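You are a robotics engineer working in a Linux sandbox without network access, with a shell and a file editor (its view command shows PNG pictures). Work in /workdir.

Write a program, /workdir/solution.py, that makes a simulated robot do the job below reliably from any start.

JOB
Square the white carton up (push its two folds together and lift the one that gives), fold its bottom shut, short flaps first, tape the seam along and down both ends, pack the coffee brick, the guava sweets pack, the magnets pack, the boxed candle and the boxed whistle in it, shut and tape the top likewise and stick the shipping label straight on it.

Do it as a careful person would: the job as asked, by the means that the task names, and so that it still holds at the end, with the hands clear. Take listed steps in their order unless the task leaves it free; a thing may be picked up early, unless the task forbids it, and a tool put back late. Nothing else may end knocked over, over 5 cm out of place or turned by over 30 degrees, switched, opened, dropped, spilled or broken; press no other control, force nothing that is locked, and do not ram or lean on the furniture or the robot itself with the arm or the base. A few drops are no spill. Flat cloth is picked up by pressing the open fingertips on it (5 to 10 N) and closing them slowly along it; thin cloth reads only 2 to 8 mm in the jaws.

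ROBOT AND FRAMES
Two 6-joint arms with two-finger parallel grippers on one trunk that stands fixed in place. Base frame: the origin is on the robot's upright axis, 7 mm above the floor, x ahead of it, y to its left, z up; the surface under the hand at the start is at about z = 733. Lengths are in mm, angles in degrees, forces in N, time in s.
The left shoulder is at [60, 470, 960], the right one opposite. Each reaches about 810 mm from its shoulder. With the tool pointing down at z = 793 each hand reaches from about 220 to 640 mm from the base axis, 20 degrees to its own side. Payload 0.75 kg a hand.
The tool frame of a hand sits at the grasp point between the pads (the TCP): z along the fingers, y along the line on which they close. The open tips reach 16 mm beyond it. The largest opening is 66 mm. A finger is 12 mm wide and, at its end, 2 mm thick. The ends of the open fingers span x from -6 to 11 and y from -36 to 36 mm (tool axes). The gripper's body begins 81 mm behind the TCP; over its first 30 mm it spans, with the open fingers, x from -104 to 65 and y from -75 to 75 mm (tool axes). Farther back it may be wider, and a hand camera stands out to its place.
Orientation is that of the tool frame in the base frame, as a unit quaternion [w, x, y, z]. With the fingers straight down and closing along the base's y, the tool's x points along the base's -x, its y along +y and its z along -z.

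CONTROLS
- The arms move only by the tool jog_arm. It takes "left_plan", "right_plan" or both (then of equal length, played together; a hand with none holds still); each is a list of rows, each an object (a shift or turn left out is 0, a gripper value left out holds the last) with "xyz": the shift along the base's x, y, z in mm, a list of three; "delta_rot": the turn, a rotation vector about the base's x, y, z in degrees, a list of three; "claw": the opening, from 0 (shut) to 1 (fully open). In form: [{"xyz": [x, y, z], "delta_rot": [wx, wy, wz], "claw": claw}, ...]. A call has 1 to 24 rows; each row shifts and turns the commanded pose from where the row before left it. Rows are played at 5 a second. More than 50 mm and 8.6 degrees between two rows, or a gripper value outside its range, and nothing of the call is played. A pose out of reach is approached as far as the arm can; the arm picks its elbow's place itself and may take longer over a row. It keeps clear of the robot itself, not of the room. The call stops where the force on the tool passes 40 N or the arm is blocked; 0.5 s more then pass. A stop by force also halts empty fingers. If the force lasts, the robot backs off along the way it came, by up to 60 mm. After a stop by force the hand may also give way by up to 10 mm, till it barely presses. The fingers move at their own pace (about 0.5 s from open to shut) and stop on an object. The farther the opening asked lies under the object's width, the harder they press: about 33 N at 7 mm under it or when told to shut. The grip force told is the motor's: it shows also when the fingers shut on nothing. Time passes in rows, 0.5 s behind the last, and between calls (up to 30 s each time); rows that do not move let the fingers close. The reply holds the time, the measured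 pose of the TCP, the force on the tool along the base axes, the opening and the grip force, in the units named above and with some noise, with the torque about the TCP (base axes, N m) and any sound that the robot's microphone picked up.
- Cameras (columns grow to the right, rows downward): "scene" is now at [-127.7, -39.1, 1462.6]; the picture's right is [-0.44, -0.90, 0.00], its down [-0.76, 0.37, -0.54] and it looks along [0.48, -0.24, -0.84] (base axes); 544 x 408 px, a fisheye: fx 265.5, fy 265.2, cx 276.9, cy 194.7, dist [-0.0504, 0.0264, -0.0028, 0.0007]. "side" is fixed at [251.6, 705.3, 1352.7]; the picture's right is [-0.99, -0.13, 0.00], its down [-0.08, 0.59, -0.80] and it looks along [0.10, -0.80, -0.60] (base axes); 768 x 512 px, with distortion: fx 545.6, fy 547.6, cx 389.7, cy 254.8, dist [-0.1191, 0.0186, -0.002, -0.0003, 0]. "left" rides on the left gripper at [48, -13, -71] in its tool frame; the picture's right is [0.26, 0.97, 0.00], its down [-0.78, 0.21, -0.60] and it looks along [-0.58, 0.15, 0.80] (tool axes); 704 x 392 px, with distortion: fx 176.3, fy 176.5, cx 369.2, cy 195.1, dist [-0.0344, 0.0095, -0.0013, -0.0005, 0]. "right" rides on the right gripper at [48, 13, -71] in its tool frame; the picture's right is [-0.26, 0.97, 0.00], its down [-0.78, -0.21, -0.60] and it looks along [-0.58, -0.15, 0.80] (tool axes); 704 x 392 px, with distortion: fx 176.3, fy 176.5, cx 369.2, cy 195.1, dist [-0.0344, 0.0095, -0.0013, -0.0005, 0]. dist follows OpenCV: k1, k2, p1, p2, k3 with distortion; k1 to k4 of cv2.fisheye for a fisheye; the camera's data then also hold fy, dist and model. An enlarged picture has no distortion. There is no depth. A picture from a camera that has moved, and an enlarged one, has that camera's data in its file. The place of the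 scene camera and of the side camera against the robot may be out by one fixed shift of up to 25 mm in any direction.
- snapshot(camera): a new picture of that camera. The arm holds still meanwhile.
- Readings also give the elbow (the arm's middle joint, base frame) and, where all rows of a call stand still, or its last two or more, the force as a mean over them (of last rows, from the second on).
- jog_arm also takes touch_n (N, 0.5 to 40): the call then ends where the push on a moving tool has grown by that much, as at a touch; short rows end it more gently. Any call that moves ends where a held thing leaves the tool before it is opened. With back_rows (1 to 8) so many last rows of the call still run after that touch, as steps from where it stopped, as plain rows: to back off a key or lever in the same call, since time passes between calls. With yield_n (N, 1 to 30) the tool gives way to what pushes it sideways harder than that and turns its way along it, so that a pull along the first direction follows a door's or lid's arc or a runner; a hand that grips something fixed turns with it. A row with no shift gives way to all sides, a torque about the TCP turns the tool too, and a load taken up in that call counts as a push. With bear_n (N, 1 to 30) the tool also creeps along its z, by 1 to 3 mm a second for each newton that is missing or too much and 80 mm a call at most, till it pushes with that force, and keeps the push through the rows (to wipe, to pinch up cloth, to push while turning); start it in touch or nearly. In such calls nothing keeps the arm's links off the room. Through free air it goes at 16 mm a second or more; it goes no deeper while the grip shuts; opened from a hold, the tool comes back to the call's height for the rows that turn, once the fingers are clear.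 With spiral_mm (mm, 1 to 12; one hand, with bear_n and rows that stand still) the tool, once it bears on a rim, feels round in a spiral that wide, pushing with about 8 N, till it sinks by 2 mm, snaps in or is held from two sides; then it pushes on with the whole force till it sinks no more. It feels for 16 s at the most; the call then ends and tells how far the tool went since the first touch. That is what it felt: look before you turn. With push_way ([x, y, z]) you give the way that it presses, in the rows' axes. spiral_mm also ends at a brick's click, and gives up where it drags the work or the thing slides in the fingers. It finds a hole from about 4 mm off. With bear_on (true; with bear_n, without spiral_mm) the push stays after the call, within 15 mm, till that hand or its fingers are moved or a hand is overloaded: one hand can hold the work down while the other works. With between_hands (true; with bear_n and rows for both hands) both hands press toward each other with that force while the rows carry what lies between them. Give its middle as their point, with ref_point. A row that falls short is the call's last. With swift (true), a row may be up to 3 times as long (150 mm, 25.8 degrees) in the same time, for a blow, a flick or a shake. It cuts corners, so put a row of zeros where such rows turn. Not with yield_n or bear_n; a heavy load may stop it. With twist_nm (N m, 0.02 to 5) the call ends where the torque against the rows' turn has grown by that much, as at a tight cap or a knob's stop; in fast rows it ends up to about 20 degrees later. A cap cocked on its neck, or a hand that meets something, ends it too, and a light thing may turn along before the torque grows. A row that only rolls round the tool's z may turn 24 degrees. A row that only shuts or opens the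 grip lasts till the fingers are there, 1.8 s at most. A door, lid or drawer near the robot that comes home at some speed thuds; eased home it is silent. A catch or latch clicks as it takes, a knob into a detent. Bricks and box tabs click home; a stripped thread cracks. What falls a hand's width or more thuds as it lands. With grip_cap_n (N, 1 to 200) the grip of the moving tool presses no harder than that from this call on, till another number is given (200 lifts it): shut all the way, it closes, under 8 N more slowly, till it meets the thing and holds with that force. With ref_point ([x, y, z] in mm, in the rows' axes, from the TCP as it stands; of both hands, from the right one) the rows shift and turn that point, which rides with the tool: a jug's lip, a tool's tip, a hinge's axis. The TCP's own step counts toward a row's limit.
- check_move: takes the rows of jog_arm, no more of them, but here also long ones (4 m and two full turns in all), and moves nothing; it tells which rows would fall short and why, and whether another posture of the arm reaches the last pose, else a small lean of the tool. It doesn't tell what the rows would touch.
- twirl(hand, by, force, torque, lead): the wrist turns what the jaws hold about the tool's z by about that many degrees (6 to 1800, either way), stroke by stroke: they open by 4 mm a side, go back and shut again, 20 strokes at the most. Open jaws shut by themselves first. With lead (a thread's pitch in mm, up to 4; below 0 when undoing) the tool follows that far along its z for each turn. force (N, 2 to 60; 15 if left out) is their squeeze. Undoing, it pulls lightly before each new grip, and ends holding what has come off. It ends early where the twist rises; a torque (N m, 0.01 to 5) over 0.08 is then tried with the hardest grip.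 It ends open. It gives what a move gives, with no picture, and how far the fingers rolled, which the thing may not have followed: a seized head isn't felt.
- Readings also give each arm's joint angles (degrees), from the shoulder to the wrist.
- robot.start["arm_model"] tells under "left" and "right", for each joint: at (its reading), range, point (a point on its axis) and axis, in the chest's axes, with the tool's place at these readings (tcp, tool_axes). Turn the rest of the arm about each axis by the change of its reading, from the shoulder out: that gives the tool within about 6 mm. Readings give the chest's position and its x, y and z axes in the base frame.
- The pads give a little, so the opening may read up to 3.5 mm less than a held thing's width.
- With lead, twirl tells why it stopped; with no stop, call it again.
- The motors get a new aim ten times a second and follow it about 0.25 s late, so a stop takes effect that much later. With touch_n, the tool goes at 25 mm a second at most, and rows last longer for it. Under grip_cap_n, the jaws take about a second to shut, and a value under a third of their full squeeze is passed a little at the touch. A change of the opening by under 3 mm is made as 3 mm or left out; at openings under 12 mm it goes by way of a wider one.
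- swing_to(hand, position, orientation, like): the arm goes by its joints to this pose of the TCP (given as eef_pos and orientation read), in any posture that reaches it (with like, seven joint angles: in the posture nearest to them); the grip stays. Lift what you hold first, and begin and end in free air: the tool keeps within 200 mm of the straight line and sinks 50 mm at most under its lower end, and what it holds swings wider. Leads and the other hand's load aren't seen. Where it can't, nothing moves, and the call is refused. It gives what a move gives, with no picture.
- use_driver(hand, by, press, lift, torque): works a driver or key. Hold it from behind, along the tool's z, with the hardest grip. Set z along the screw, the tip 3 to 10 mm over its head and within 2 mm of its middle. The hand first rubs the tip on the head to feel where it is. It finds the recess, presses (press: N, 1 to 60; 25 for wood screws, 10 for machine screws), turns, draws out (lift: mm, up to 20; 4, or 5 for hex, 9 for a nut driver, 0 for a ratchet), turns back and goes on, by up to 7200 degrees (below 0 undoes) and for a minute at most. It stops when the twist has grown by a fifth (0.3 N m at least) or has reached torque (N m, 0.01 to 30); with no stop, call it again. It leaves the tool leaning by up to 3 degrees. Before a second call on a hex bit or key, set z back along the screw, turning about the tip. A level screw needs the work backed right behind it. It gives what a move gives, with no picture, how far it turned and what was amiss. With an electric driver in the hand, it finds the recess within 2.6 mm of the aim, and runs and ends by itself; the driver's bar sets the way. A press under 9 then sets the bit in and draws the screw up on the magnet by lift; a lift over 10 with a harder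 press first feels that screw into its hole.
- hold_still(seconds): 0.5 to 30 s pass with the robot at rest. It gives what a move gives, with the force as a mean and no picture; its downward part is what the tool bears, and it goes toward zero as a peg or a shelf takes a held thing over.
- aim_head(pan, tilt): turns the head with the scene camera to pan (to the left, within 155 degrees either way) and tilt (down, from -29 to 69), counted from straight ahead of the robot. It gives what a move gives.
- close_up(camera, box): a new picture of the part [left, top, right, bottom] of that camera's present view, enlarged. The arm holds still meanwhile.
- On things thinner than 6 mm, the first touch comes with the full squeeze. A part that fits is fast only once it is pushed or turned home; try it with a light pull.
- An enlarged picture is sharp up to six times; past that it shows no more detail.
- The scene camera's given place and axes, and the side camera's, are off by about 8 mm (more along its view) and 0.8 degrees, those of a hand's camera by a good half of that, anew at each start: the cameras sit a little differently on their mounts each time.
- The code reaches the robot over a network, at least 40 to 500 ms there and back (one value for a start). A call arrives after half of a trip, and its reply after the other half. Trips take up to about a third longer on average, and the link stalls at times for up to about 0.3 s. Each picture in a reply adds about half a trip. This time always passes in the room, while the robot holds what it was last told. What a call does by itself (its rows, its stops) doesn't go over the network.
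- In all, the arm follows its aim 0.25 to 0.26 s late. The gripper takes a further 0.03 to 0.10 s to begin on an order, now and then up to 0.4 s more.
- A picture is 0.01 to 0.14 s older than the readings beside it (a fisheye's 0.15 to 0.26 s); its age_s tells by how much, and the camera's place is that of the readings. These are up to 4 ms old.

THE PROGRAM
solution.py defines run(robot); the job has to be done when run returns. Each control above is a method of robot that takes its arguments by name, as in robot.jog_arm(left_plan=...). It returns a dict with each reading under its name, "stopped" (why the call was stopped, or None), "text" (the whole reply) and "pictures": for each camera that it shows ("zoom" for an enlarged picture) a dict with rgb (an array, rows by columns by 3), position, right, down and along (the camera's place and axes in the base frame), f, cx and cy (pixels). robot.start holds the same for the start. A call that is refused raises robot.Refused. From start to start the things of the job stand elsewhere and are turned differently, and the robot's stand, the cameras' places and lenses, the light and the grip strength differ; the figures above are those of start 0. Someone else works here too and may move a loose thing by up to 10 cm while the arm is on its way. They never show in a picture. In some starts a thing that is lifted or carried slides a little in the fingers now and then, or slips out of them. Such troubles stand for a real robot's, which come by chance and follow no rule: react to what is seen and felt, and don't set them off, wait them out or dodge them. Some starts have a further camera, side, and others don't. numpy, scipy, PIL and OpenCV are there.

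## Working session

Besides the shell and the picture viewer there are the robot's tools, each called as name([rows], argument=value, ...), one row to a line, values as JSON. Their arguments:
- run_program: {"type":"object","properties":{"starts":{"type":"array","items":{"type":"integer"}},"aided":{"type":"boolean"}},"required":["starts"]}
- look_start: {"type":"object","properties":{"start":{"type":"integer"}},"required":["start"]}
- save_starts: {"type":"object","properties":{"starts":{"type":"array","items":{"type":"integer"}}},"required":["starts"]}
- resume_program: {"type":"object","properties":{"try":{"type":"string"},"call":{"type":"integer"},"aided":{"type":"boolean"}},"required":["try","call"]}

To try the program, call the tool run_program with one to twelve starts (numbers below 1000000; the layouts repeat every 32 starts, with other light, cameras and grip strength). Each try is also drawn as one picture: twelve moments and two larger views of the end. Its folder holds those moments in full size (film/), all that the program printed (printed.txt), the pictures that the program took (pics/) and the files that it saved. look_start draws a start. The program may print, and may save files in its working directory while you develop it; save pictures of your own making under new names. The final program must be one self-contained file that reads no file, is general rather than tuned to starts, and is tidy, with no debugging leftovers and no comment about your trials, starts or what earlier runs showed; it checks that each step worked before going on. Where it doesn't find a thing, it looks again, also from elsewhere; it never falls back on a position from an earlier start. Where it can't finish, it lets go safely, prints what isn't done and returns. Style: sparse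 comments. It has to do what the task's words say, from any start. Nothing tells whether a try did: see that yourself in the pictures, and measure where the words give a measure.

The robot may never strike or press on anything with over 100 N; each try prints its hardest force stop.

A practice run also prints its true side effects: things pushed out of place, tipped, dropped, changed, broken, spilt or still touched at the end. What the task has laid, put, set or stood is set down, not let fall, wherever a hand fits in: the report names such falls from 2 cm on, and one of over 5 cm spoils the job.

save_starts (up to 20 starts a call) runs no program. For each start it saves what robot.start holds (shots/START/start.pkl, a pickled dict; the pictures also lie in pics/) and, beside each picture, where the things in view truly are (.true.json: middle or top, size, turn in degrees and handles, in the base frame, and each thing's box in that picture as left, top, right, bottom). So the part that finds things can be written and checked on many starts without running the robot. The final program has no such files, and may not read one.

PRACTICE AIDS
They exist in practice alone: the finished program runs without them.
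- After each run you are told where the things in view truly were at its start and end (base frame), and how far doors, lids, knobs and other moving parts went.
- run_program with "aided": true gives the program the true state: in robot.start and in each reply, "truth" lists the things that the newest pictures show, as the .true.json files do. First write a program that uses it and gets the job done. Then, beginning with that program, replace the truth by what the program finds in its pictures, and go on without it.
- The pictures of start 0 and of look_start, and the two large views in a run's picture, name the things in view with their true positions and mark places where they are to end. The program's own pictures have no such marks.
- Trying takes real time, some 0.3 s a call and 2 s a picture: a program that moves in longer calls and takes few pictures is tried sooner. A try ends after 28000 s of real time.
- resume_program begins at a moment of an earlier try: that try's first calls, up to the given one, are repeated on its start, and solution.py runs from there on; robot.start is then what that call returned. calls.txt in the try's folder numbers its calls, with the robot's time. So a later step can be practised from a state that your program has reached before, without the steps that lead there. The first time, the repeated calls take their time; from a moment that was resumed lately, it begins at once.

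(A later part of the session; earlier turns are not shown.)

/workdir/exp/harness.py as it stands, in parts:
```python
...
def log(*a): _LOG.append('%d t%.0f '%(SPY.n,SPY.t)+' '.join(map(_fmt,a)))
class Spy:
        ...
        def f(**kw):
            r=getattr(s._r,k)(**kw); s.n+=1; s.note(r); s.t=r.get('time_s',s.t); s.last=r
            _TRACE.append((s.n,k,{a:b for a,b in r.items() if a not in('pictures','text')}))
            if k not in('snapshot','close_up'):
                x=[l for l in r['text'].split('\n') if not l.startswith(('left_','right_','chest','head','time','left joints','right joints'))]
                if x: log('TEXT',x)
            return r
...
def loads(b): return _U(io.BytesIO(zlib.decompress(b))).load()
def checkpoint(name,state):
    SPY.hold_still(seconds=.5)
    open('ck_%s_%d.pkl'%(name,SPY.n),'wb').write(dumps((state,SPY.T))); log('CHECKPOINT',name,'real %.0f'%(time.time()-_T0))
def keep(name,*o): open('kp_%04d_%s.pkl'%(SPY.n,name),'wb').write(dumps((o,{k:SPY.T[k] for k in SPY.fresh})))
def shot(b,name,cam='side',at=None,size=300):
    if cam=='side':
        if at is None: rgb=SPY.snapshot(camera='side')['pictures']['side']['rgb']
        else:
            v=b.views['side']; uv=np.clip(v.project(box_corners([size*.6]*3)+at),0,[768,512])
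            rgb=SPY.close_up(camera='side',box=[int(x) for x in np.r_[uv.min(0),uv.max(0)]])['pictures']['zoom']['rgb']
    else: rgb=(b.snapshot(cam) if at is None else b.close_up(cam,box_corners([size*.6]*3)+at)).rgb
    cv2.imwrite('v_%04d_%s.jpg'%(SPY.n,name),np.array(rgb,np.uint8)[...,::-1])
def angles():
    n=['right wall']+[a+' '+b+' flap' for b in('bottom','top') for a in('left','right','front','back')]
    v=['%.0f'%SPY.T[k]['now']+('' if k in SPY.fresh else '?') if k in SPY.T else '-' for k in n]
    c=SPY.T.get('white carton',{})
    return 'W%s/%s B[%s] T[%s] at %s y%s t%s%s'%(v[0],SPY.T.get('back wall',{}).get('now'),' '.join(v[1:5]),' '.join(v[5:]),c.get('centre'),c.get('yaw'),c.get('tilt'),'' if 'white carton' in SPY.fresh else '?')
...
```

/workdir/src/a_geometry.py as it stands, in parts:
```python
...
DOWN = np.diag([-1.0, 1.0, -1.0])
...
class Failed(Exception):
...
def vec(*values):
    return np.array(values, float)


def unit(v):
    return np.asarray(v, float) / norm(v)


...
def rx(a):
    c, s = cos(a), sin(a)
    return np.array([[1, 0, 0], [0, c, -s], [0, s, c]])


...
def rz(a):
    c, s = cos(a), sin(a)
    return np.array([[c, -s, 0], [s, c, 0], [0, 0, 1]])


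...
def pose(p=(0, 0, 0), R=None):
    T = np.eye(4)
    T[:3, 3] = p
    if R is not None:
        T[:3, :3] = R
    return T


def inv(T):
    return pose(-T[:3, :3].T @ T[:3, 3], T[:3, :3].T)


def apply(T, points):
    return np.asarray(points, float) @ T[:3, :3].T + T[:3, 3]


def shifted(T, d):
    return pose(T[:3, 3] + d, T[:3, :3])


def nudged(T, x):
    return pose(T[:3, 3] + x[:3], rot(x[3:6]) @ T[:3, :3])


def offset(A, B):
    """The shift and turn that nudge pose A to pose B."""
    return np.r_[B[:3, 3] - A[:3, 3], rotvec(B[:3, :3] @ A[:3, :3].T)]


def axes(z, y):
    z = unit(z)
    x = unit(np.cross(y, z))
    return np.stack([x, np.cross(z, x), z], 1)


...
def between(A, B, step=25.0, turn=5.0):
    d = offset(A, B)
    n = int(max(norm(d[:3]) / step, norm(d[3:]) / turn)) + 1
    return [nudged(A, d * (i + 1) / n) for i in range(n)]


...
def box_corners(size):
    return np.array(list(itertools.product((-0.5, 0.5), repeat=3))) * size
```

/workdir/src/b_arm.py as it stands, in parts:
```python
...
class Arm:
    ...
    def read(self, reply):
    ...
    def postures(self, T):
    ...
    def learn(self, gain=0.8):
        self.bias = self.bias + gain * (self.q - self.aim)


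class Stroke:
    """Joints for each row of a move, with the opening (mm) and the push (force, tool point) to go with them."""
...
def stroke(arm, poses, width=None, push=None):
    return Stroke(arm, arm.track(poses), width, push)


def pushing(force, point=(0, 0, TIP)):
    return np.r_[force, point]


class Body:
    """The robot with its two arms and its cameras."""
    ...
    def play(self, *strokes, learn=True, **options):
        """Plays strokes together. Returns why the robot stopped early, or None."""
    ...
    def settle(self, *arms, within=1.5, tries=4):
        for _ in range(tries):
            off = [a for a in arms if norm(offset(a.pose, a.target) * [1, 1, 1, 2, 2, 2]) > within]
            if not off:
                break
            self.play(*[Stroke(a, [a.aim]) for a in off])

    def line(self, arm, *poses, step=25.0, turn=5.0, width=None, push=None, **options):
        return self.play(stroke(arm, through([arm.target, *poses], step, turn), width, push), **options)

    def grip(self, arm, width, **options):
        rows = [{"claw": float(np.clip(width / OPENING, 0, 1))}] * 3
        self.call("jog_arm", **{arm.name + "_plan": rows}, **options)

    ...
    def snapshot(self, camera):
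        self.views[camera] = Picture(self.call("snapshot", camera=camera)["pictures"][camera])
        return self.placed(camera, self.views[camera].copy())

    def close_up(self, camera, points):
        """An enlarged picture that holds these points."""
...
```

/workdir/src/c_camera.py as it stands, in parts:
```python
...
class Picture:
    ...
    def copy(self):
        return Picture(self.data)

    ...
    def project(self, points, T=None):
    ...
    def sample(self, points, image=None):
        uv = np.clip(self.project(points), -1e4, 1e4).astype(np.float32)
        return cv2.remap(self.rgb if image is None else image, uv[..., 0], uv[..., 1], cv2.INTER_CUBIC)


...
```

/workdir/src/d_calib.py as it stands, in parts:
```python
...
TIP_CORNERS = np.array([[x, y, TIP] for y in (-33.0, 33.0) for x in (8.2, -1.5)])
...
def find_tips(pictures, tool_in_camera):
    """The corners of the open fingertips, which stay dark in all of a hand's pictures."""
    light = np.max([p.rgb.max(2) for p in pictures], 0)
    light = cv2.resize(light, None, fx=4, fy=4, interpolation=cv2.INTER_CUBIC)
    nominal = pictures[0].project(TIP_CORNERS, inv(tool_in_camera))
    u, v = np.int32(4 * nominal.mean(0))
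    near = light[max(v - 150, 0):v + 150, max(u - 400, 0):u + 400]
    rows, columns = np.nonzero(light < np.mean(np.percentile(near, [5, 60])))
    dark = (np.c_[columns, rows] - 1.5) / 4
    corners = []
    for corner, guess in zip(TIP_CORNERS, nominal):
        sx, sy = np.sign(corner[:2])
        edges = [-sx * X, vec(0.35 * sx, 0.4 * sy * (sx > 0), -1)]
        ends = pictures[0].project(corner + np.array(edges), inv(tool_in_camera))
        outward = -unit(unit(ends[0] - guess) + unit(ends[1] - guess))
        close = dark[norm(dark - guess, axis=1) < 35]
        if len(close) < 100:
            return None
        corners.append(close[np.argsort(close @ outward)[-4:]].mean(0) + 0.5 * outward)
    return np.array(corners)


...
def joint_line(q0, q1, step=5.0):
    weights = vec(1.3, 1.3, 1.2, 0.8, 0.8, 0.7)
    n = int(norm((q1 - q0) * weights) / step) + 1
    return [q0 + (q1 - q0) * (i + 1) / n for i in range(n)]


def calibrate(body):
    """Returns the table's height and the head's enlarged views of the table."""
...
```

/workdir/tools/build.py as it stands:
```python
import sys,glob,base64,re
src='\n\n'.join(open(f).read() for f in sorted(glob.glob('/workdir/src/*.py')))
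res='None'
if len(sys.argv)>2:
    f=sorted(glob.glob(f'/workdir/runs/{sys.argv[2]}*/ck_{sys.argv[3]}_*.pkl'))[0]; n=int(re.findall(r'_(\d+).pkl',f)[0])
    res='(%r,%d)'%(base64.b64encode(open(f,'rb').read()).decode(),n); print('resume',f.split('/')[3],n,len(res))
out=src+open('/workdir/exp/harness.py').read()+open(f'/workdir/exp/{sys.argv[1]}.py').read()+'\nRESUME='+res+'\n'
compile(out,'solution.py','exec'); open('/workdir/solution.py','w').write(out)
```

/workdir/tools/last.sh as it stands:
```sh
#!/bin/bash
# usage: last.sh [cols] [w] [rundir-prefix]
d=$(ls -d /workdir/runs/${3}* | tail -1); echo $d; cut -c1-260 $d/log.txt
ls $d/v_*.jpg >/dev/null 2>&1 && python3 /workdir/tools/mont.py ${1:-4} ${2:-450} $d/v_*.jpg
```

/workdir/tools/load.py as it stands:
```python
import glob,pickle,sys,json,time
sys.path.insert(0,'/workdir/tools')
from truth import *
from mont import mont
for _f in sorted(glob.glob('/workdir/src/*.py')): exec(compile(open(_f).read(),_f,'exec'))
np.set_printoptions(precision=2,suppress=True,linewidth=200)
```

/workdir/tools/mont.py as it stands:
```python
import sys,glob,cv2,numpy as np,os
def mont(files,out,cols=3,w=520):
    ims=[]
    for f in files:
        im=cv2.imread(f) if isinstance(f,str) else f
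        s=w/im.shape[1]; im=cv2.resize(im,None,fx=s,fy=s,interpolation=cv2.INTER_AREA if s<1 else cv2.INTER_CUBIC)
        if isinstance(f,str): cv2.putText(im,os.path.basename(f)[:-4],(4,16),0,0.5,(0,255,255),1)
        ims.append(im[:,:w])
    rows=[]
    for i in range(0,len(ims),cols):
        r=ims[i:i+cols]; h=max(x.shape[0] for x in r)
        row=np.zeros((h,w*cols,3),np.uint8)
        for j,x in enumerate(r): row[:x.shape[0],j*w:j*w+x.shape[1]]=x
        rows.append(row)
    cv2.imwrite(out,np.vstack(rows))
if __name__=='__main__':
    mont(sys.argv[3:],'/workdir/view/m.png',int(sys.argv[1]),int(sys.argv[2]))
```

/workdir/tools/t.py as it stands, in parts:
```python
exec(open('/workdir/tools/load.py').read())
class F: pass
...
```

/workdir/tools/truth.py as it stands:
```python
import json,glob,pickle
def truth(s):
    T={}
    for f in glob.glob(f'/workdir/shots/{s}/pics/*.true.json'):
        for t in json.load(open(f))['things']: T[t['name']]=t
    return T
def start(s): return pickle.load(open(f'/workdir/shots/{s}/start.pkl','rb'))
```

View /workdir/view/m.png

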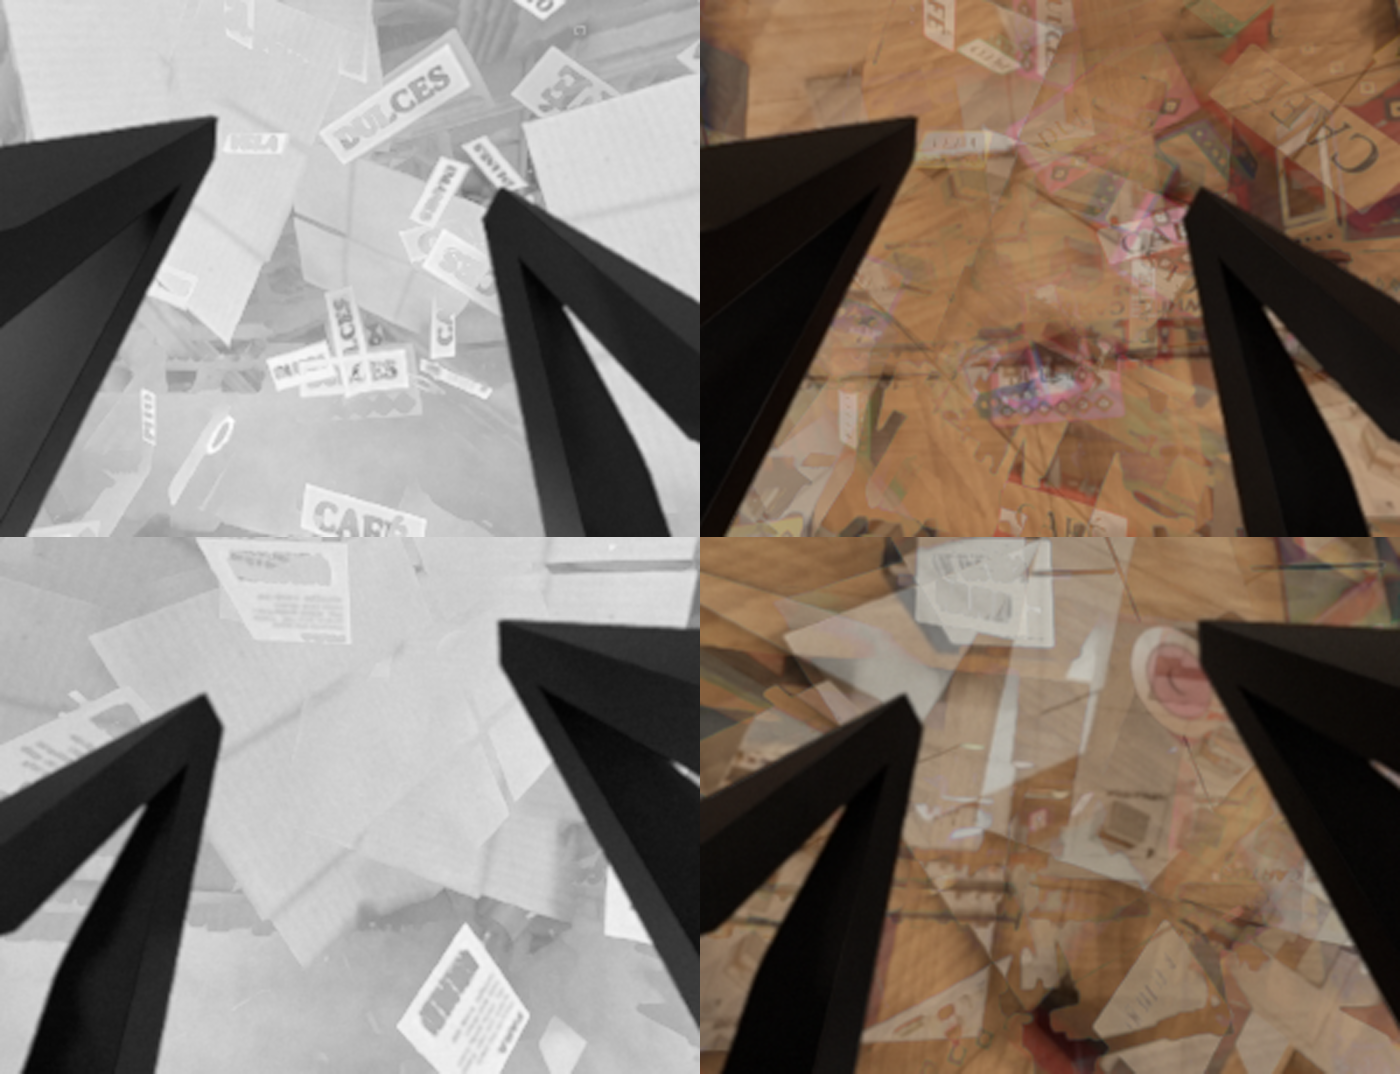

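```bash
cd /workdir && python3 - <<'E'
import re
s=open('src/d_calib.py').read()
s=s.replace("""    rows, columns = np.nonzero(light < np.mean(np.percentile(near, [5, 60])))
""","""    _, labels, stats, _ = cv2.connectedComponentsWithStats(np.uint8(light < np.percentile(near, [5, 60]) @ [0.6, 0.4]))
    rows, columns = np.nonzero((labels > 0) & (stats[labels, cv2.CC_STAT_AREA] > 30000))
""")
open('src/d_calib.py','w').write(s)
exec(open('tools/load.py').read())
def pic(f):
    d=json.load(open(f[:-4]+'.json')); d['rgb']=cv2.imread(f)[...,::-1]; return d
print(json.load(open('runs/008_start25/pics/014_left.json')))
st=start(25)
class R: start=st
b=Body(R)
for h in ('left','right'):
    fs=sorted(glob.glob(f'runs/008_start25/pics/*_{h}.png'))[1:7]
    P=[Picture(pic(f)) for f in fs]
    c=find_tips(P,inv(b.on_tool[h]))
    r=least_squares(lambda x:np.r_[(P[0].project(TIP_CORNERS,nudged(b.on_tool[h],x))-c).ravel(),x/[4,4,4,.35,.35,.35]*.5],np.zeros(6))
    print(c.ravel(),r.x,r.fun[:8])
E
```

```text
{'position': [415.8, 254.2, 995.3], 'right': [-0.5803, -0.8142, -0.0225], 'down': [-0.6791, 0.4684, 0.5652], 'along': [-0.4496, 0.3433, -0.8246], 'f': 176.3, 'cx': 369.2, 'cy': 195.1, 'fy': 176.5, 'dist': [-0.0344, 0.0095, -0.0013, -0.0005, 0], 'model': 'radial', 'age_s': 0.031}
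[312.26 149.99 311.3  167.42 434.07 179.97 426.13 193.66] [ 0.23 -2.36  5.26  0.14  0.03 -0.17] [ 0.16  0.3  -0.21 -0.13 -0.09 -0.16  0.11 -0.08]
[307.43 166.78 315.3  181.28 433.37 135.99 433.7  153.98] [-5.08 -3.29  3.24  0.14 -0.08 -0.28] [ 0.15 -0.01  0.    0.27 -0.35 -0.26  0.22  0.06]
```

```bash
cd /workdir && cat >> exp/harness.py <<'E'
def goto(b,*pairs,width=None):
    S=[]
    for a,T in pairs:
        P=a.postures(T)
        if not P: raise Failed(f'{a.name} no posture {T}')
        q=min(P,key=lambda q:np.abs(q-a.aim).sum()+1000*(q[4]*a.aim[4]<0)); S.append(Stroke(a,joint_line(a.aim,q),width))
    return b.play(*S)
def err(a): return offset(a.target,a.pose)
def slim(b):
    for v in b.views.values(): v.rgb=np.zeros_like(v.rgb); v.data=dict(v.data,rgb=v.rgb)
def begin(robot):
    b=Body(robot); table,scenes=calibrate(b); keep('scenes',scenes,table); b.snapshot('scene'); slim(b); checkpoint('cal',(b,table)); return b,table
E
cat > exp/e5.py <<'E'
def main(robot,st):
    b,table=st or begin(robot)
    L,R=b.arms
    b.snapshot('scene')
    g=SPY.T['red tape gun']; G=pose(g['centre'],rz(g['yaw'])); log(g)
    C=nudged(b.on_tool['right'],R.mount)
    k=0
    for at,d,dist in [((135,0,0),(0,0,-1),170),((135,0,0),(0,-.8,-1),170),((135,0,0),(0,.8,-1),170),((135,0,0),(-.8,0,-1),170),((20,0,0),(0,0,-1),220),((-90,-20,0),(0,0,-1),200),((-60,-20,0),(0,.8,-1),200),((-60,-20,0),(0,-.8,-1),200)]:
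        at=apply(G,at); d=G[:3,:3]@unit(d); best=None
        for a in range(0,360,15):
            T=pose(at-d*dist,axes(d,X+.3*Y)@rz(a))@inv(C)
            low=apply(T,[[-106,0,-85],[0,75,-81],[0,-75,-81],[65,0,-70],[0,36,16],[0,-36,16]])[:,2].min()
            for q in R.postures(T):
                if q[4]<15 or low<table+75 or T[2,2]>-.4: continue
                c=np.abs(q-R.aim).sum()
                if best is None or c<best[0]: best=(c,T)
        if best is None: log('skip',at); continue
        b.line(R,shifted(R.target,30*Z)); goto(b,(R,best[1])); SPY.hold_still(seconds=.5)
        p=b.close_up('right',box_corners([dist*.55]*3)+at); keep('gun',p); cv2.imwrite('v_%d.jpg'%k,p.rgb[...,::-1]); k+=1
E
python3 tools/build.py e5
```

```text
(no output)
```

run_program(starts=[4], aided=true)

```text
start 4: the program ran to its end; ended at 117 s after 61 calls; force stops 0; side effects: none; picture: runs/009_start4/film.png
truly, at the start (base frame, mm): white carton middle [412.0, 122.0, 751.0], turned -87.0 degrees; coffee brick middle [292.0, 342.0, 767.0], turned -87.0 degrees; white carton inside top [368.0, 120.0, 837.0], turned -87.0 degrees; guava sweets pack middle [397.0, 394.0, 764.0], turned 153.0 degrees; magnets pack middle [502.0, 347.0, 761.0], turned 97.0 degrees; boxed candle middle [602.0, 362.0, 768.0], turned 78.0 degrees; boxed whistle middle [617.0, 106.0, 766.0], turned 170.0 degrees; shipping label middle [637.0, -93.0, 824.0], turned -87.0 degrees; white carton left wall middle [411.0, 157.0, 757.0], turned to 2.0 degrees (shut 90.0, open 0.0); white carton left top flap middle [501.0, 161.0, 757.0], turned to 0.0 degrees (shut 90.0, open 0.0); white carton left bottom flap middle [321.0, 153.0, 757.0], turned to 0.0 degrees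 (shut 90.0, open 0.0); white carton front top flap middle [506.0, 126.0, 751.0], turned to 0.0 degrees (shut 90.0, open 0.0); white carton front bottom flap middle [319.0, 118.0, 751.0], turned to 0.0 degrees (shut 90.0, open 0.0); red tape gun middle [471.0, -307.0, 778.0], turned 13.0 degrees; leaflet middle [807.0, 215.0, 881.0], turned -87.0 degrees
truly, at the end (base frame, mm): coffee brick middle [292.0, 342.0, 767.0], turned -87.0 degrees; white carton inside top [368.0, 120.0, 837.0], turned -87.0 degrees; guava sweets pack middle [397.0, 394.0, 764.0], turned 153.0 degrees; magnets pack middle [502.0, 347.0, 761.0], turned 97.0 degrees; boxed candle middle [602.0, 362.0, 768.0], turned 78.0 degrees; boxed whistle middle [617.0, 106.0, 766.0], turned 170.0 degrees; shipping label middle [637.0, -93.0, 824.0], turned -87.0 degrees; red tape gun middle [471.0, -307.0, 778.0], turned 13.0 degrees; white carton right wall middle [422.0, -83.0, 754.0], turned to 2.0 degrees (shut 90.0, open 0.0); white carton right bottom flap middle [332.0, -87.0, 754.0], turned to -0.0 degrees (shut 90.0, open 0.0); white carton back wall middle [420.0, -48.0, 760.0], turned to 178.0 degrees (shut 90.0, open 0.0); white carton right top flap middle [512.0, -79.0, 754.0], turned to -0.0 degrees (shut 90.0, open 0.0); white carton back bottom flap middle [326.0, -52.0, 760.0], turned to 0.0 degrees (shut 90.0, open 0.0); white carton back top flap middle [514.0, -43.0, 760.0], turned to 0.0 degrees (shut 90.0, open 0.0); label feeder middle [663.0, -92.0, 786.0], turned -87.0 degrees; white carton front bottom flap middle [319.0, 118.0, 751.0], turned to 0.0 degrees (shut 90.0, open 0.0)
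truly, parts that move: white carton left wall turns from 90 (shut) to 0 (open) degrees: 2 at the start, 2 to 2 on the way, 2 at the end; white carton left top flap turns from 90 (shut) to 0 (open) degrees: 0 at the start, 0 to 0 on the way, 0 at the end; white carton left bottom flap turns from 90 (shut) to 0 (open) degrees: 0 at the start, 0 to 0 on the way, 0 at the end; white carton front top flap turns from 90 (shut) to 0 (open) degrees: 0 at the start, 0 to 0 on the way, 0 at the end; white carton front bottom flap turns from 90 (shut) to 0 (open) degrees: 0 at the start, 0 to 0 on the way, 0 at the end; white carton right bottom flap turns from 90 (shut) to 0 (open) degrees: -0 at the start, -0 to -0 on the way, -0 at the end; white carton right wall turns from 90 (shut) to 0 (open) degrees: 2 at the start, 2 to 2 on the way, 2 at the end; white carton back wall turns from 90 (shut) to 0 (open) degrees: 178 at the start, 178 to 178 on the way, 178 at the end
```

```bash
cd /workdir && tools/last.sh 3 600
```

```text
/workdir/runs/009_start4
32 t68 calib 748.04 [217, 261, 160, 131, 247, 266, 113, 166, 124, 149, 254, 284] [0.3 0.6 0.3 0.5 0.5 0.5 0.4 0.4 0.4 0.6 0.4 0.3 1.2 1.6] [-9.2  4.6 11.2  0.2  0.2  0. ] [ 0.2  0.5 -0.7 -0.2 -0.  -1.8] [-1.  -0.1  0.2  1.9  0.1 -0.5]
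34 t71 CHECKPOINT cal real 62
35 t71 {'name': 'red tape gun', 'centre': [471.0, -307.0, 778.0], 'size': [307.0, 125.0, 58.0], 'yaw': 13.0, 'tilt': 0, 'foot_top_z': [749.0, 807.0], 'handles': [[384.0, -344.0, 778.0]]}
40 t81 skip [ 602.5 -276.6  778. ]
45 t90 skip [ 602.5 -276.6  778. ]
61 t116 END real 91
```

View /workdir/view/m.png

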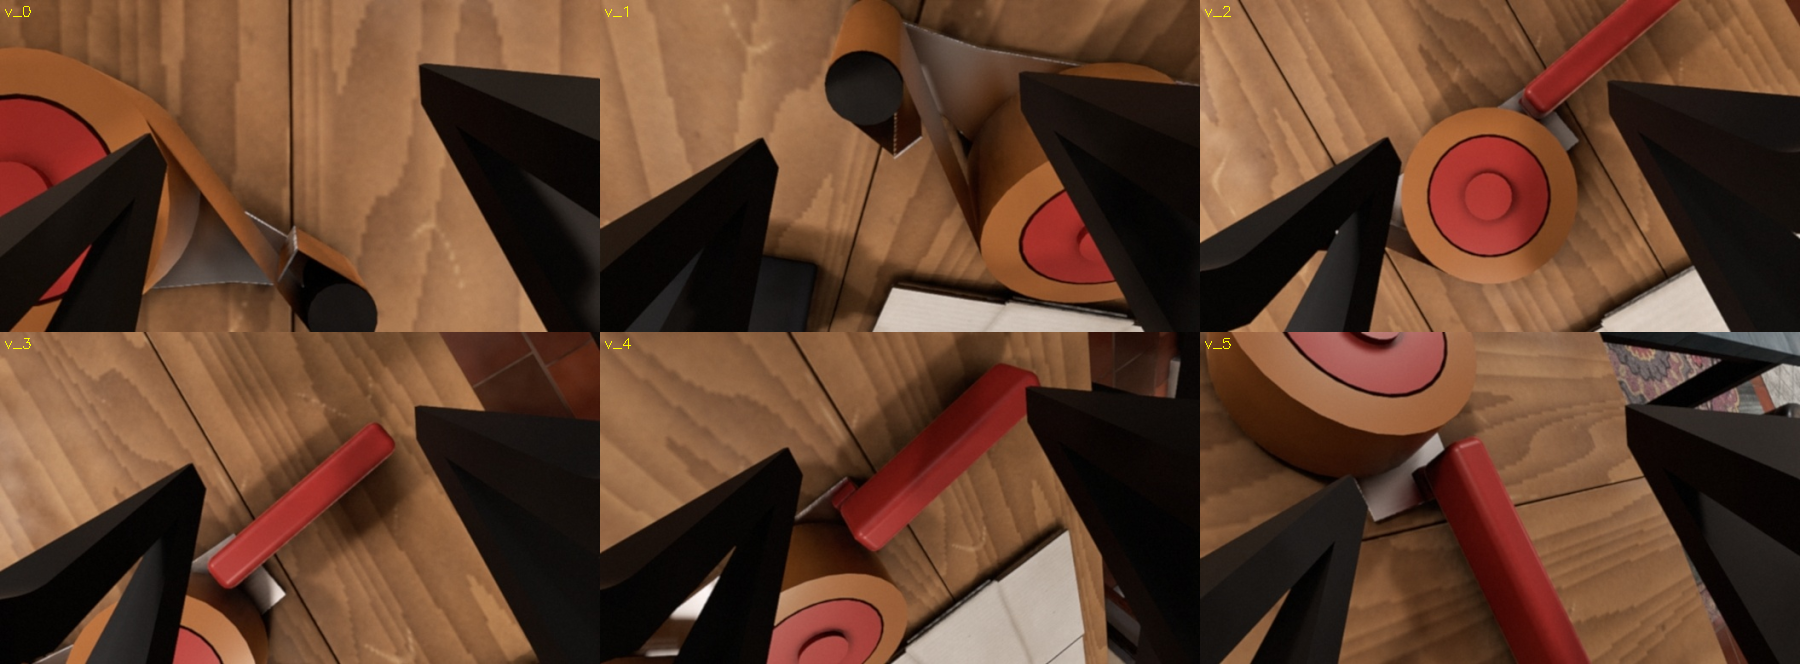

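```bash
cd /workdir && cat >> tools/load.py <<'E'
exec(open('/workdir/exp/harness.py').read()); SPY=None
np.set_printoptions(precision=2,suppress=True,linewidth=200)
def kept(pat): return [loads(open(f,'rb').read()) for f in sorted(glob.glob('/workdir/runs/'+pat))]
def ortho(p,F,xr,yr,z,res=4,grid=10):
    xs=np.arange(xr[0],xr[1],1/res); ys=np.arange(yr[1],yr[0],-1/res)
    P=np.stack([*np.meshgrid(xs,ys),np.full((len(ys),len(xs)),z)],-1)
    im=p.sample(apply(F,P))[...,::-1].copy(); ov=im.copy()
    for x in range(xr[0],xr[1],grid):
        cv2.line(ov,(int((x-xr[0])*res),0),(int((x-xr[0])*res),9999),(255,255,0),1)
        if x%(2*grid)==0:
            for i in(im,ov): cv2.putText(i,str(x),(int((x-xr[0])*res),12),0,.4,(255,255,255))
    for y in range(yr[0],yr[1],grid):
        cv2.line(ov,(0,int((yr[1]-y)*res)),(9999,int((yr[1]-y)*res)),(255,255,0),1)
        if y%(2*grid)==0:
            for i in(im,ov): cv2.putText(i,str(y),(0,int((yr[1]-y)*res)),0,.4,(255,255,255))
    return cv2.addWeighted(im,.7,ov,.3,0)
E
python3 - <<'E'
exec(open('tools/load.py').read())
K=[k[0][0] for k in kept('009_start4/kp_*gun.pkl')]
G=pose([471,-307,748.5],rz(13))
mont([ortho(K[0],G,(80,170),(-50,30),54,7),ortho(K[1],G,(80,170),(-50,30),54,7),ortho(K[0],G,(80,170),(-50,30),4,7),
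ortho(K[2],G,(-70,110),(-70,80),53,4),ortho(K[3],G,(-170,-10),(-70,50),45,4),ortho(K[4],G,(-170,-10),(-70,50),45,4)],'view/m.png',3,630)
E
```

```text
(no output)
```

View /workdir/view/m.png

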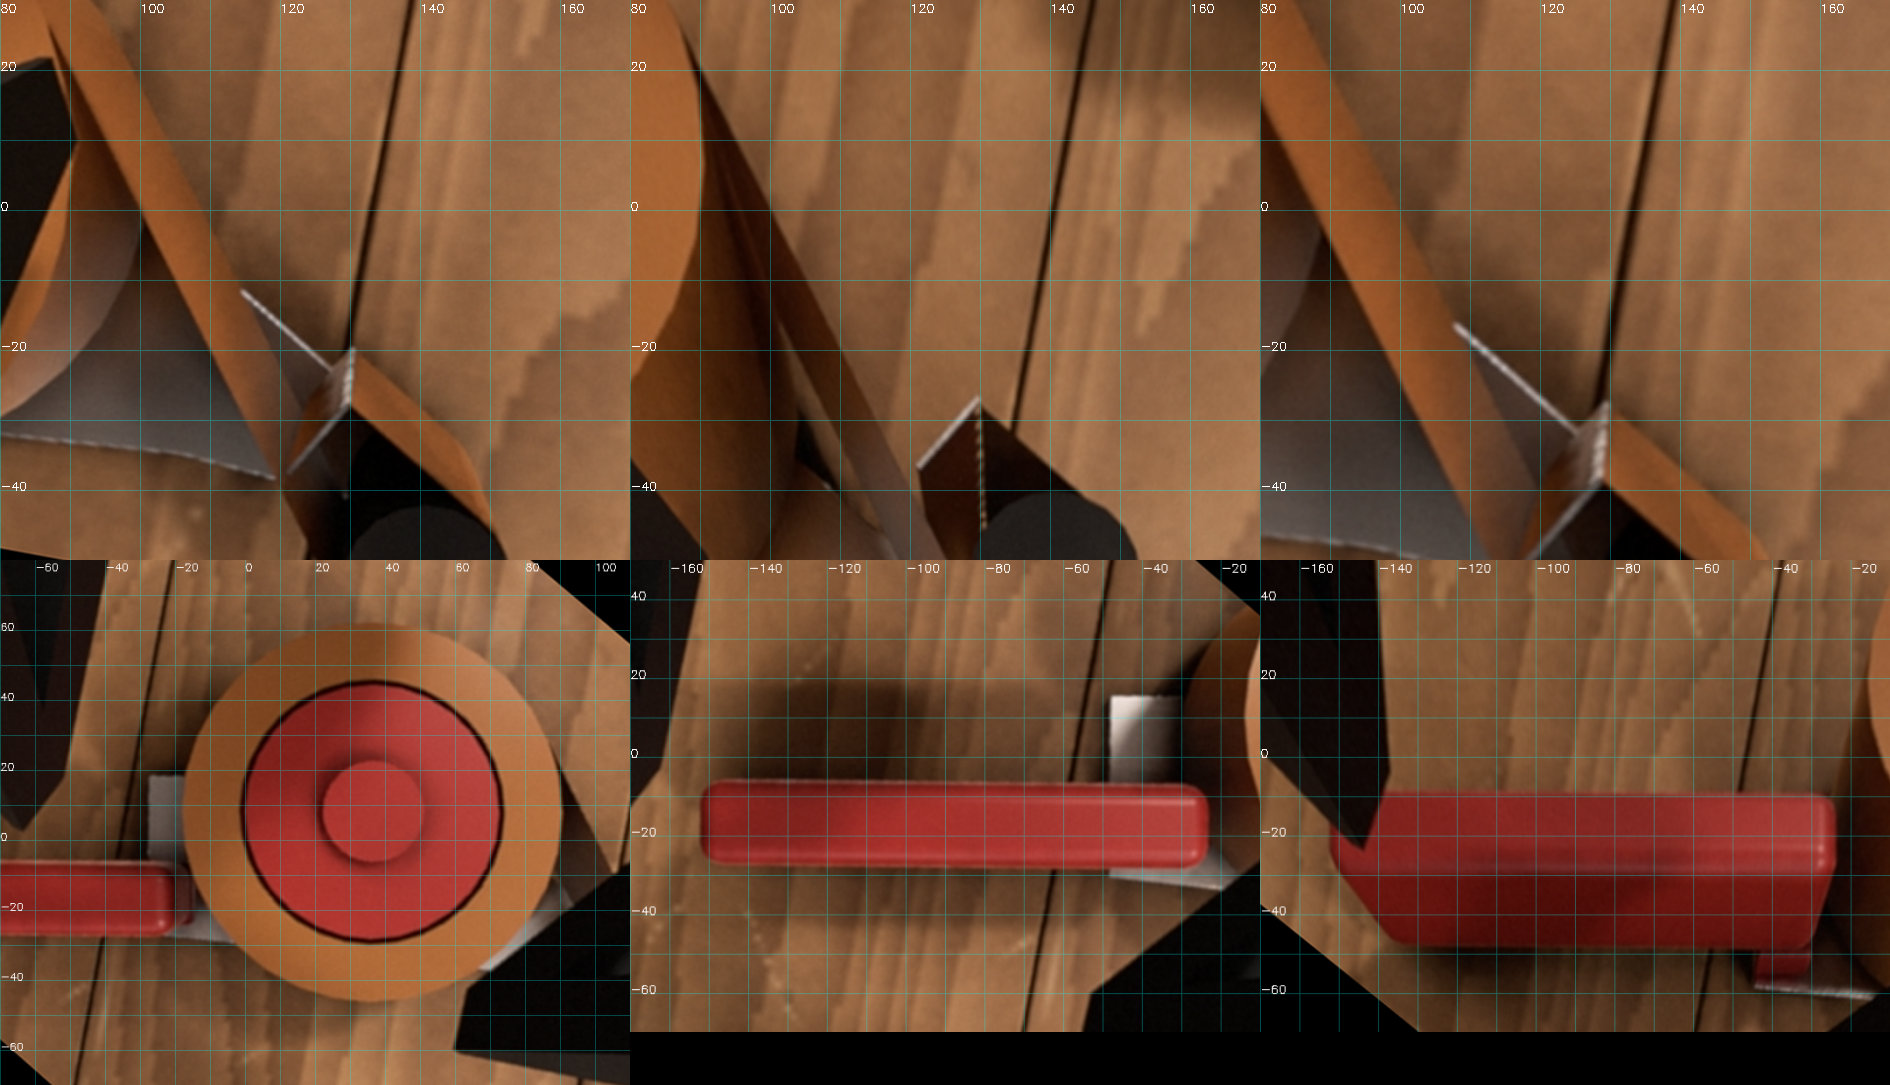

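```bash
cd /workdir
python3 - <<'E'
exec(open('tools/load.py').read())
ims=[]
for s in range(32):
    T=truth(s); im=np.full((260,400,3),255,np.uint8)
    def px(p): p=np.array(p); return np.int32(np.c_[180-p[...,1]*.32,290-p[...,0]*.32])
    def rect(c,yaw,size,col,off=(0,0)):
        P=apply(pose([*c[:2],0],rz(yaw)),[[sx*size[0]/2+off[0],sy*size[1]/2+off[1],0] for sx,sy in((1,1),(1,-1),(-1,-1),(-1,1))])
        cv2.polylines(im,[px(P)],True,col,2)
    for x in (170,400,600): cv2.polylines(im,[px([[x,-700,0],[x,600,0]])],False,(200,200,200))
    for y in (-470,0,470): cv2.polylines(im,[px([[100,y,0],[900,y,0]])],False,(200,200,200))
    for k,t in T.items():
        if k=='white carton': rect(t['centre'],t['yaw']+90,(272,418),(0,0,0),(0,-85))
        elif 'carton' not in k and 'size' in t and 'centre' in t: rect(t['centre'],t['yaw'],t['size'],(0,0,255) if 'gun' in k else (255,0,0) if 'label' in k else (128,128,128) if 'leaf' in k else (0,150,0))
    cv2.putText(im,str(s),(5,20),0,.7,(0,0,0),2); cv2.rectangle(im,(0,0),(399,259),(0,0,0)); ims.append(im)
    o=[k for k in T if not any(w in k for w in('carton','label','gun','leaf','coffee','guava','magnet','candle','whistle'))]
    if o: print(s,o)
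mont(ims,'view/m.png',5,390)
E
```

```text
(no output)
```

View /workdir/view/m.png

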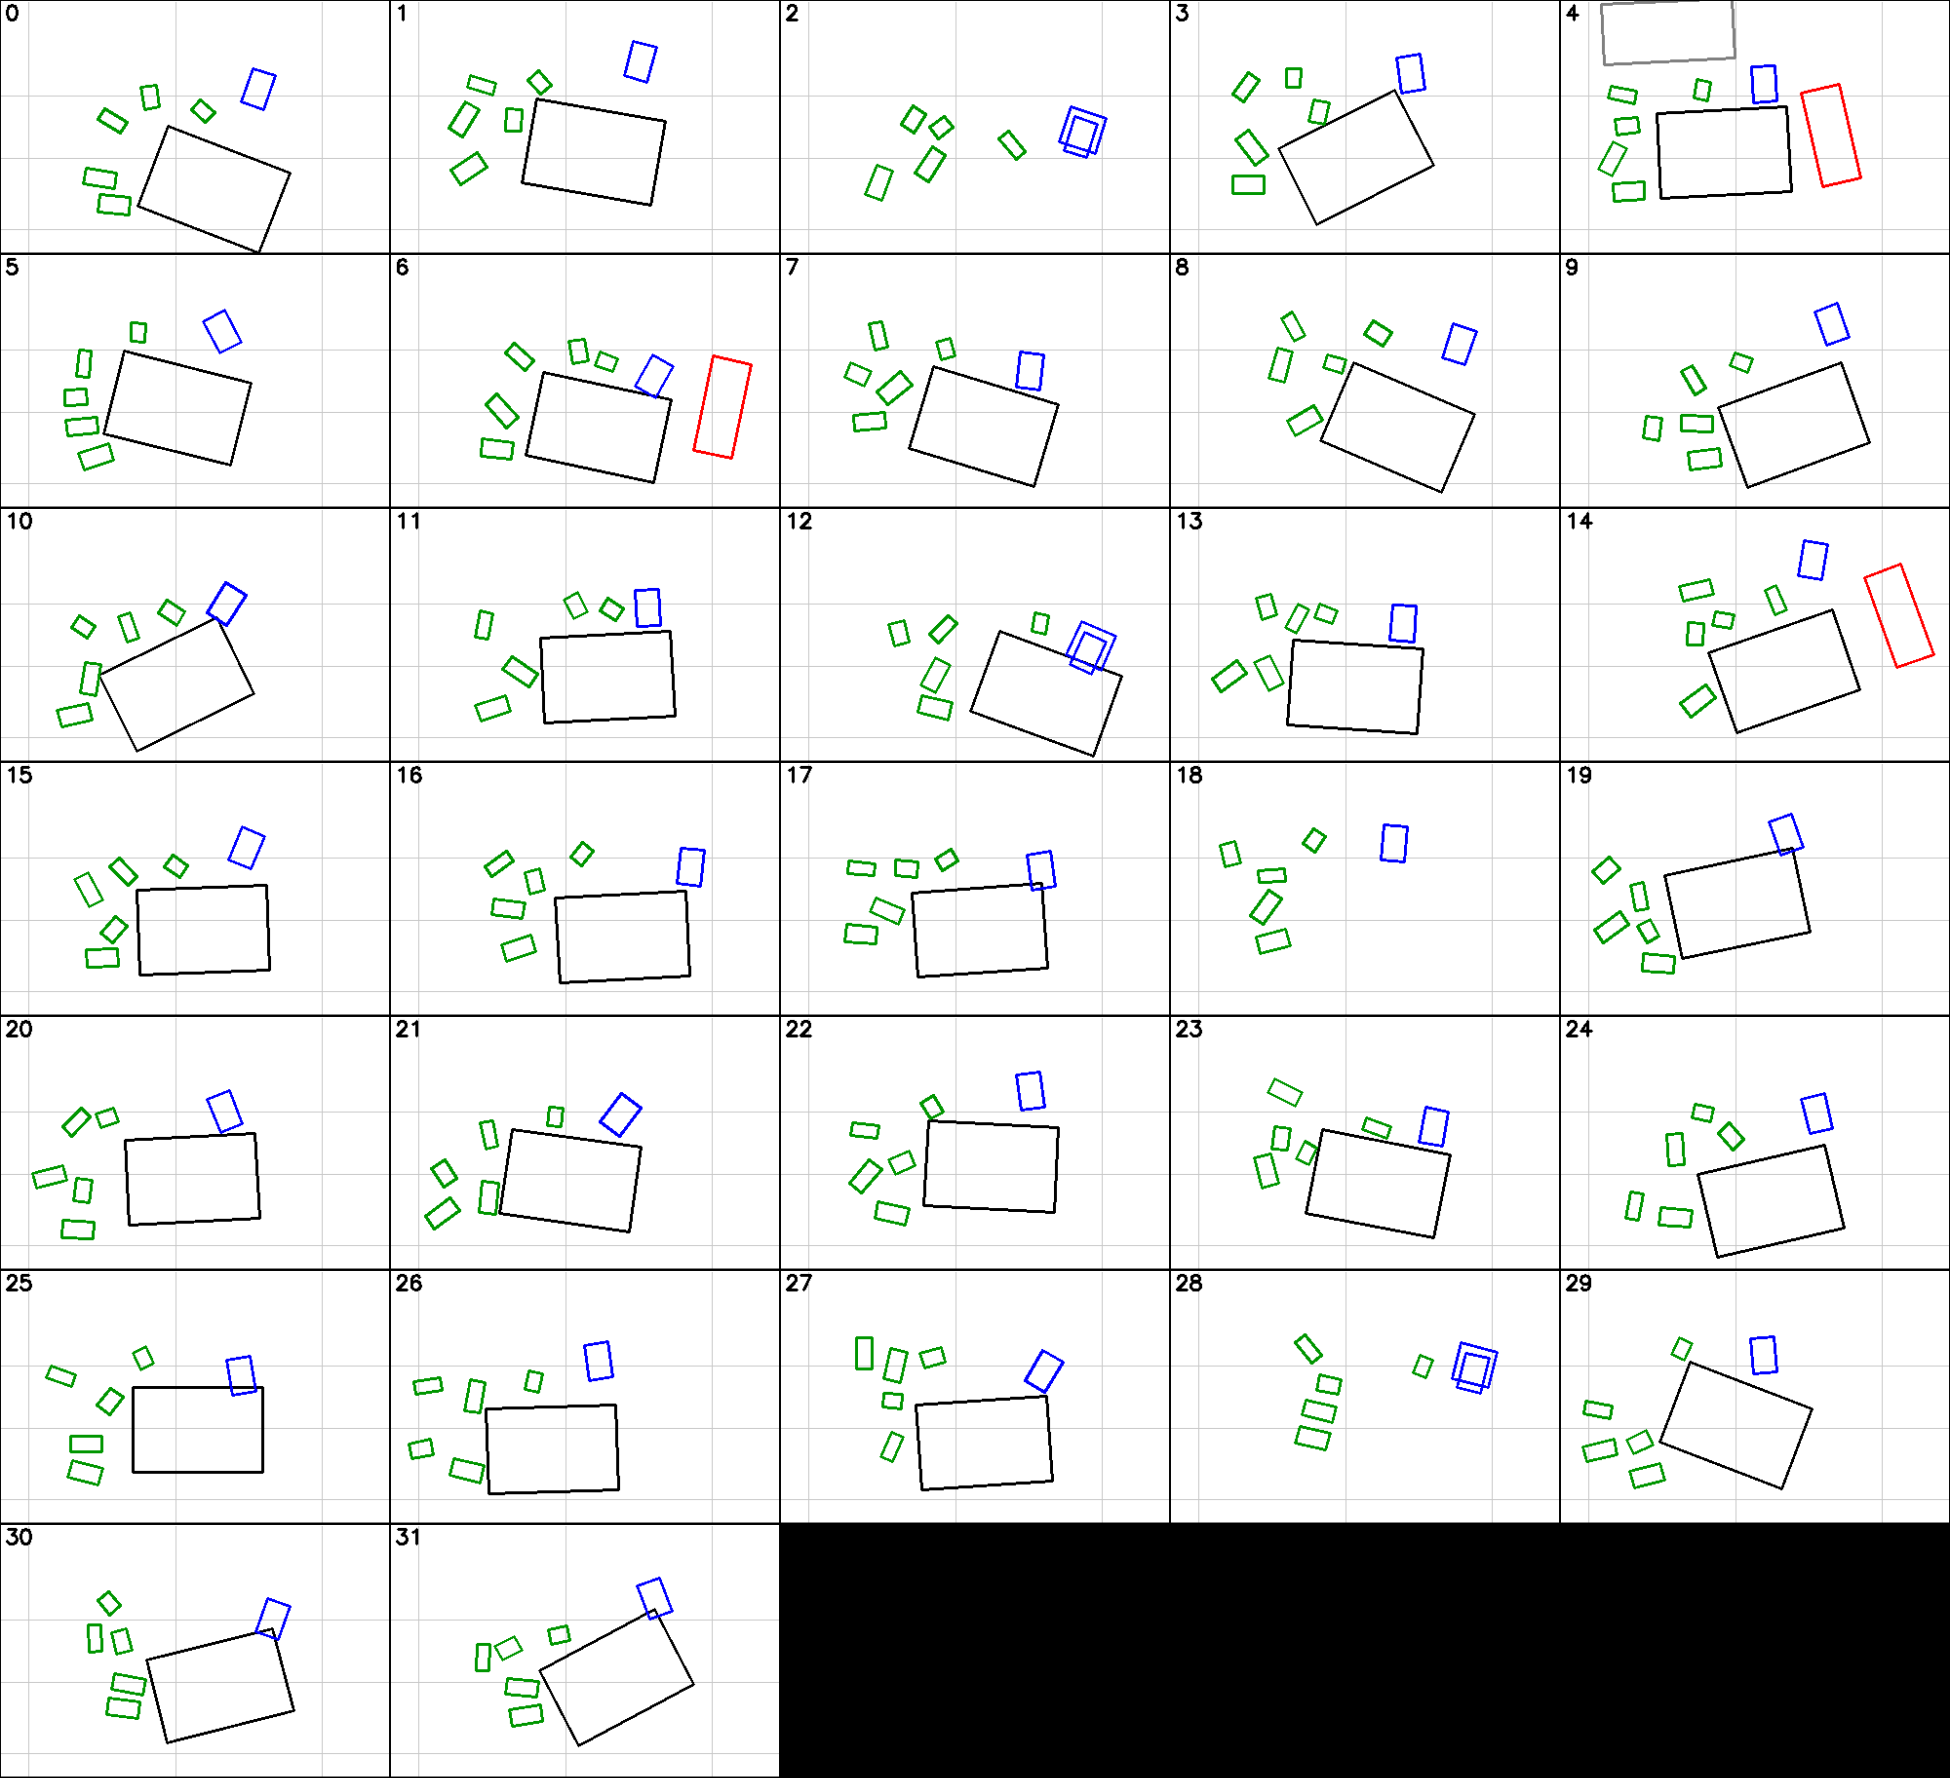

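```bash
cd /workdir && cat > exp/e6.py <<'E'
def gun(R,tag=''):
    g=SPY.T['red tape gun']; h=g.get('handles',[g['centre']])[0]
    log(tag,'gun' if 'red tape gun' in SPY.fresh else 'gun?',apply(inv(R.pose),g['centre']),apply(inv(R.pose),h),'tilt',g.get('tilt'),'w',R.width,SPY.last.get('right_gripper_force'),'err',err(R),'F',R.force,[ (k,SPY.T[k]) for k in SPY.fresh if 'tape' in k and 'gun' not in k])
def main(robot,st):
    b,table=st or begin(robot)
    L,R=b.arms
    b.snapshot('scene')
    g=SPY.T['red tape gun']; G=pose([*g['centre'][:2],table],rz(g['yaw']))
    grasp=pose([-44,-17,22],DOWN)
    goto(b,(R,shifted(G@grasp,90*Z)),width=50); b.line(R,G@grasp,step=15); b.settle(R)
    b.grip(R,0); shot(b,'grip','right'); gun(R,'gripped')
    b.line(R,shifted(G@grasp,100*Z),step=10,learn=False); shot(b,'lift','side',G[:3,3]+100*Z,400); gun(R,'lifted')
    SPY.hold_still(seconds=2); b.snapshot('scene');gun(R,'held'); R.learn()
    ROLLER=vec(141,-52,29)
    def at(p,lean):  # lean: inward normal (-Z) in gun frame, toward +y positive
        return pose(p,axes(-Y,X)@rz(-lean))@pose(-ROLLER)@grasp
    top=table+13+12
    b.line(R,shifted(G@grasp,180*Z))
    goto(b,(R,at([500,-60,top+70],-11)),(L,pose([400,150,table+100],rx(-20)@rz(-90)@DOWN)))
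    b.play(stroke(R,between(R.target,at([500,-60,top+20],-11),10)),stroke(L,between(L.target,shifted(L.target,-76*Z),10))); b.settle(R)
    b.play(stroke(L,[L.target],push=pushing(-8*Z)))
    shot(b,'above','side',vec(450,-60,850),400); gun(R,'above'); shot(b,'above','right')
    checkpoint('above',(b,table,grasp))
    for dz in (10,4,0,-4,-8):
        b.line(R,at([500,-60,top+dz],-11),step=4,learn=False); gun(R,dz)
    shot(b,'press','side',vec(480,-60,790),150)
    for x in (490,480,460,430,400,370):
        b.line(R,at([x,-60,top-8],-11),step=5,learn=False); gun(R,x); log(angles())
        if x in(460,370): shot(b,'x%d'%x,'side',vec(450,-60,790),200)
    checkpoint('rolled',(b,table,grasp))
    for lean in (10,30,45,55,62):
        b.line(R,*[at([370,-60,top-6],l) for l in (lean-5,lean)],step=12,learn=False); gun(R,'lean%d'%lean)
        if lean>40: shot(b,'lean%d'%lean,'side',vec(400,-60,790),200)
    b.line(R,shifted(R.target,vec(-20,0,50)),step=8,learn=False); shot(b,'off','side',vec(420,-60,790),250); gun(R,'off'); shot(b,'off','scene',vec(420,-60,790),300)
E
python3 tools/build.py e6 009 cal
```

```text
resume 009_start4 34 27195
```

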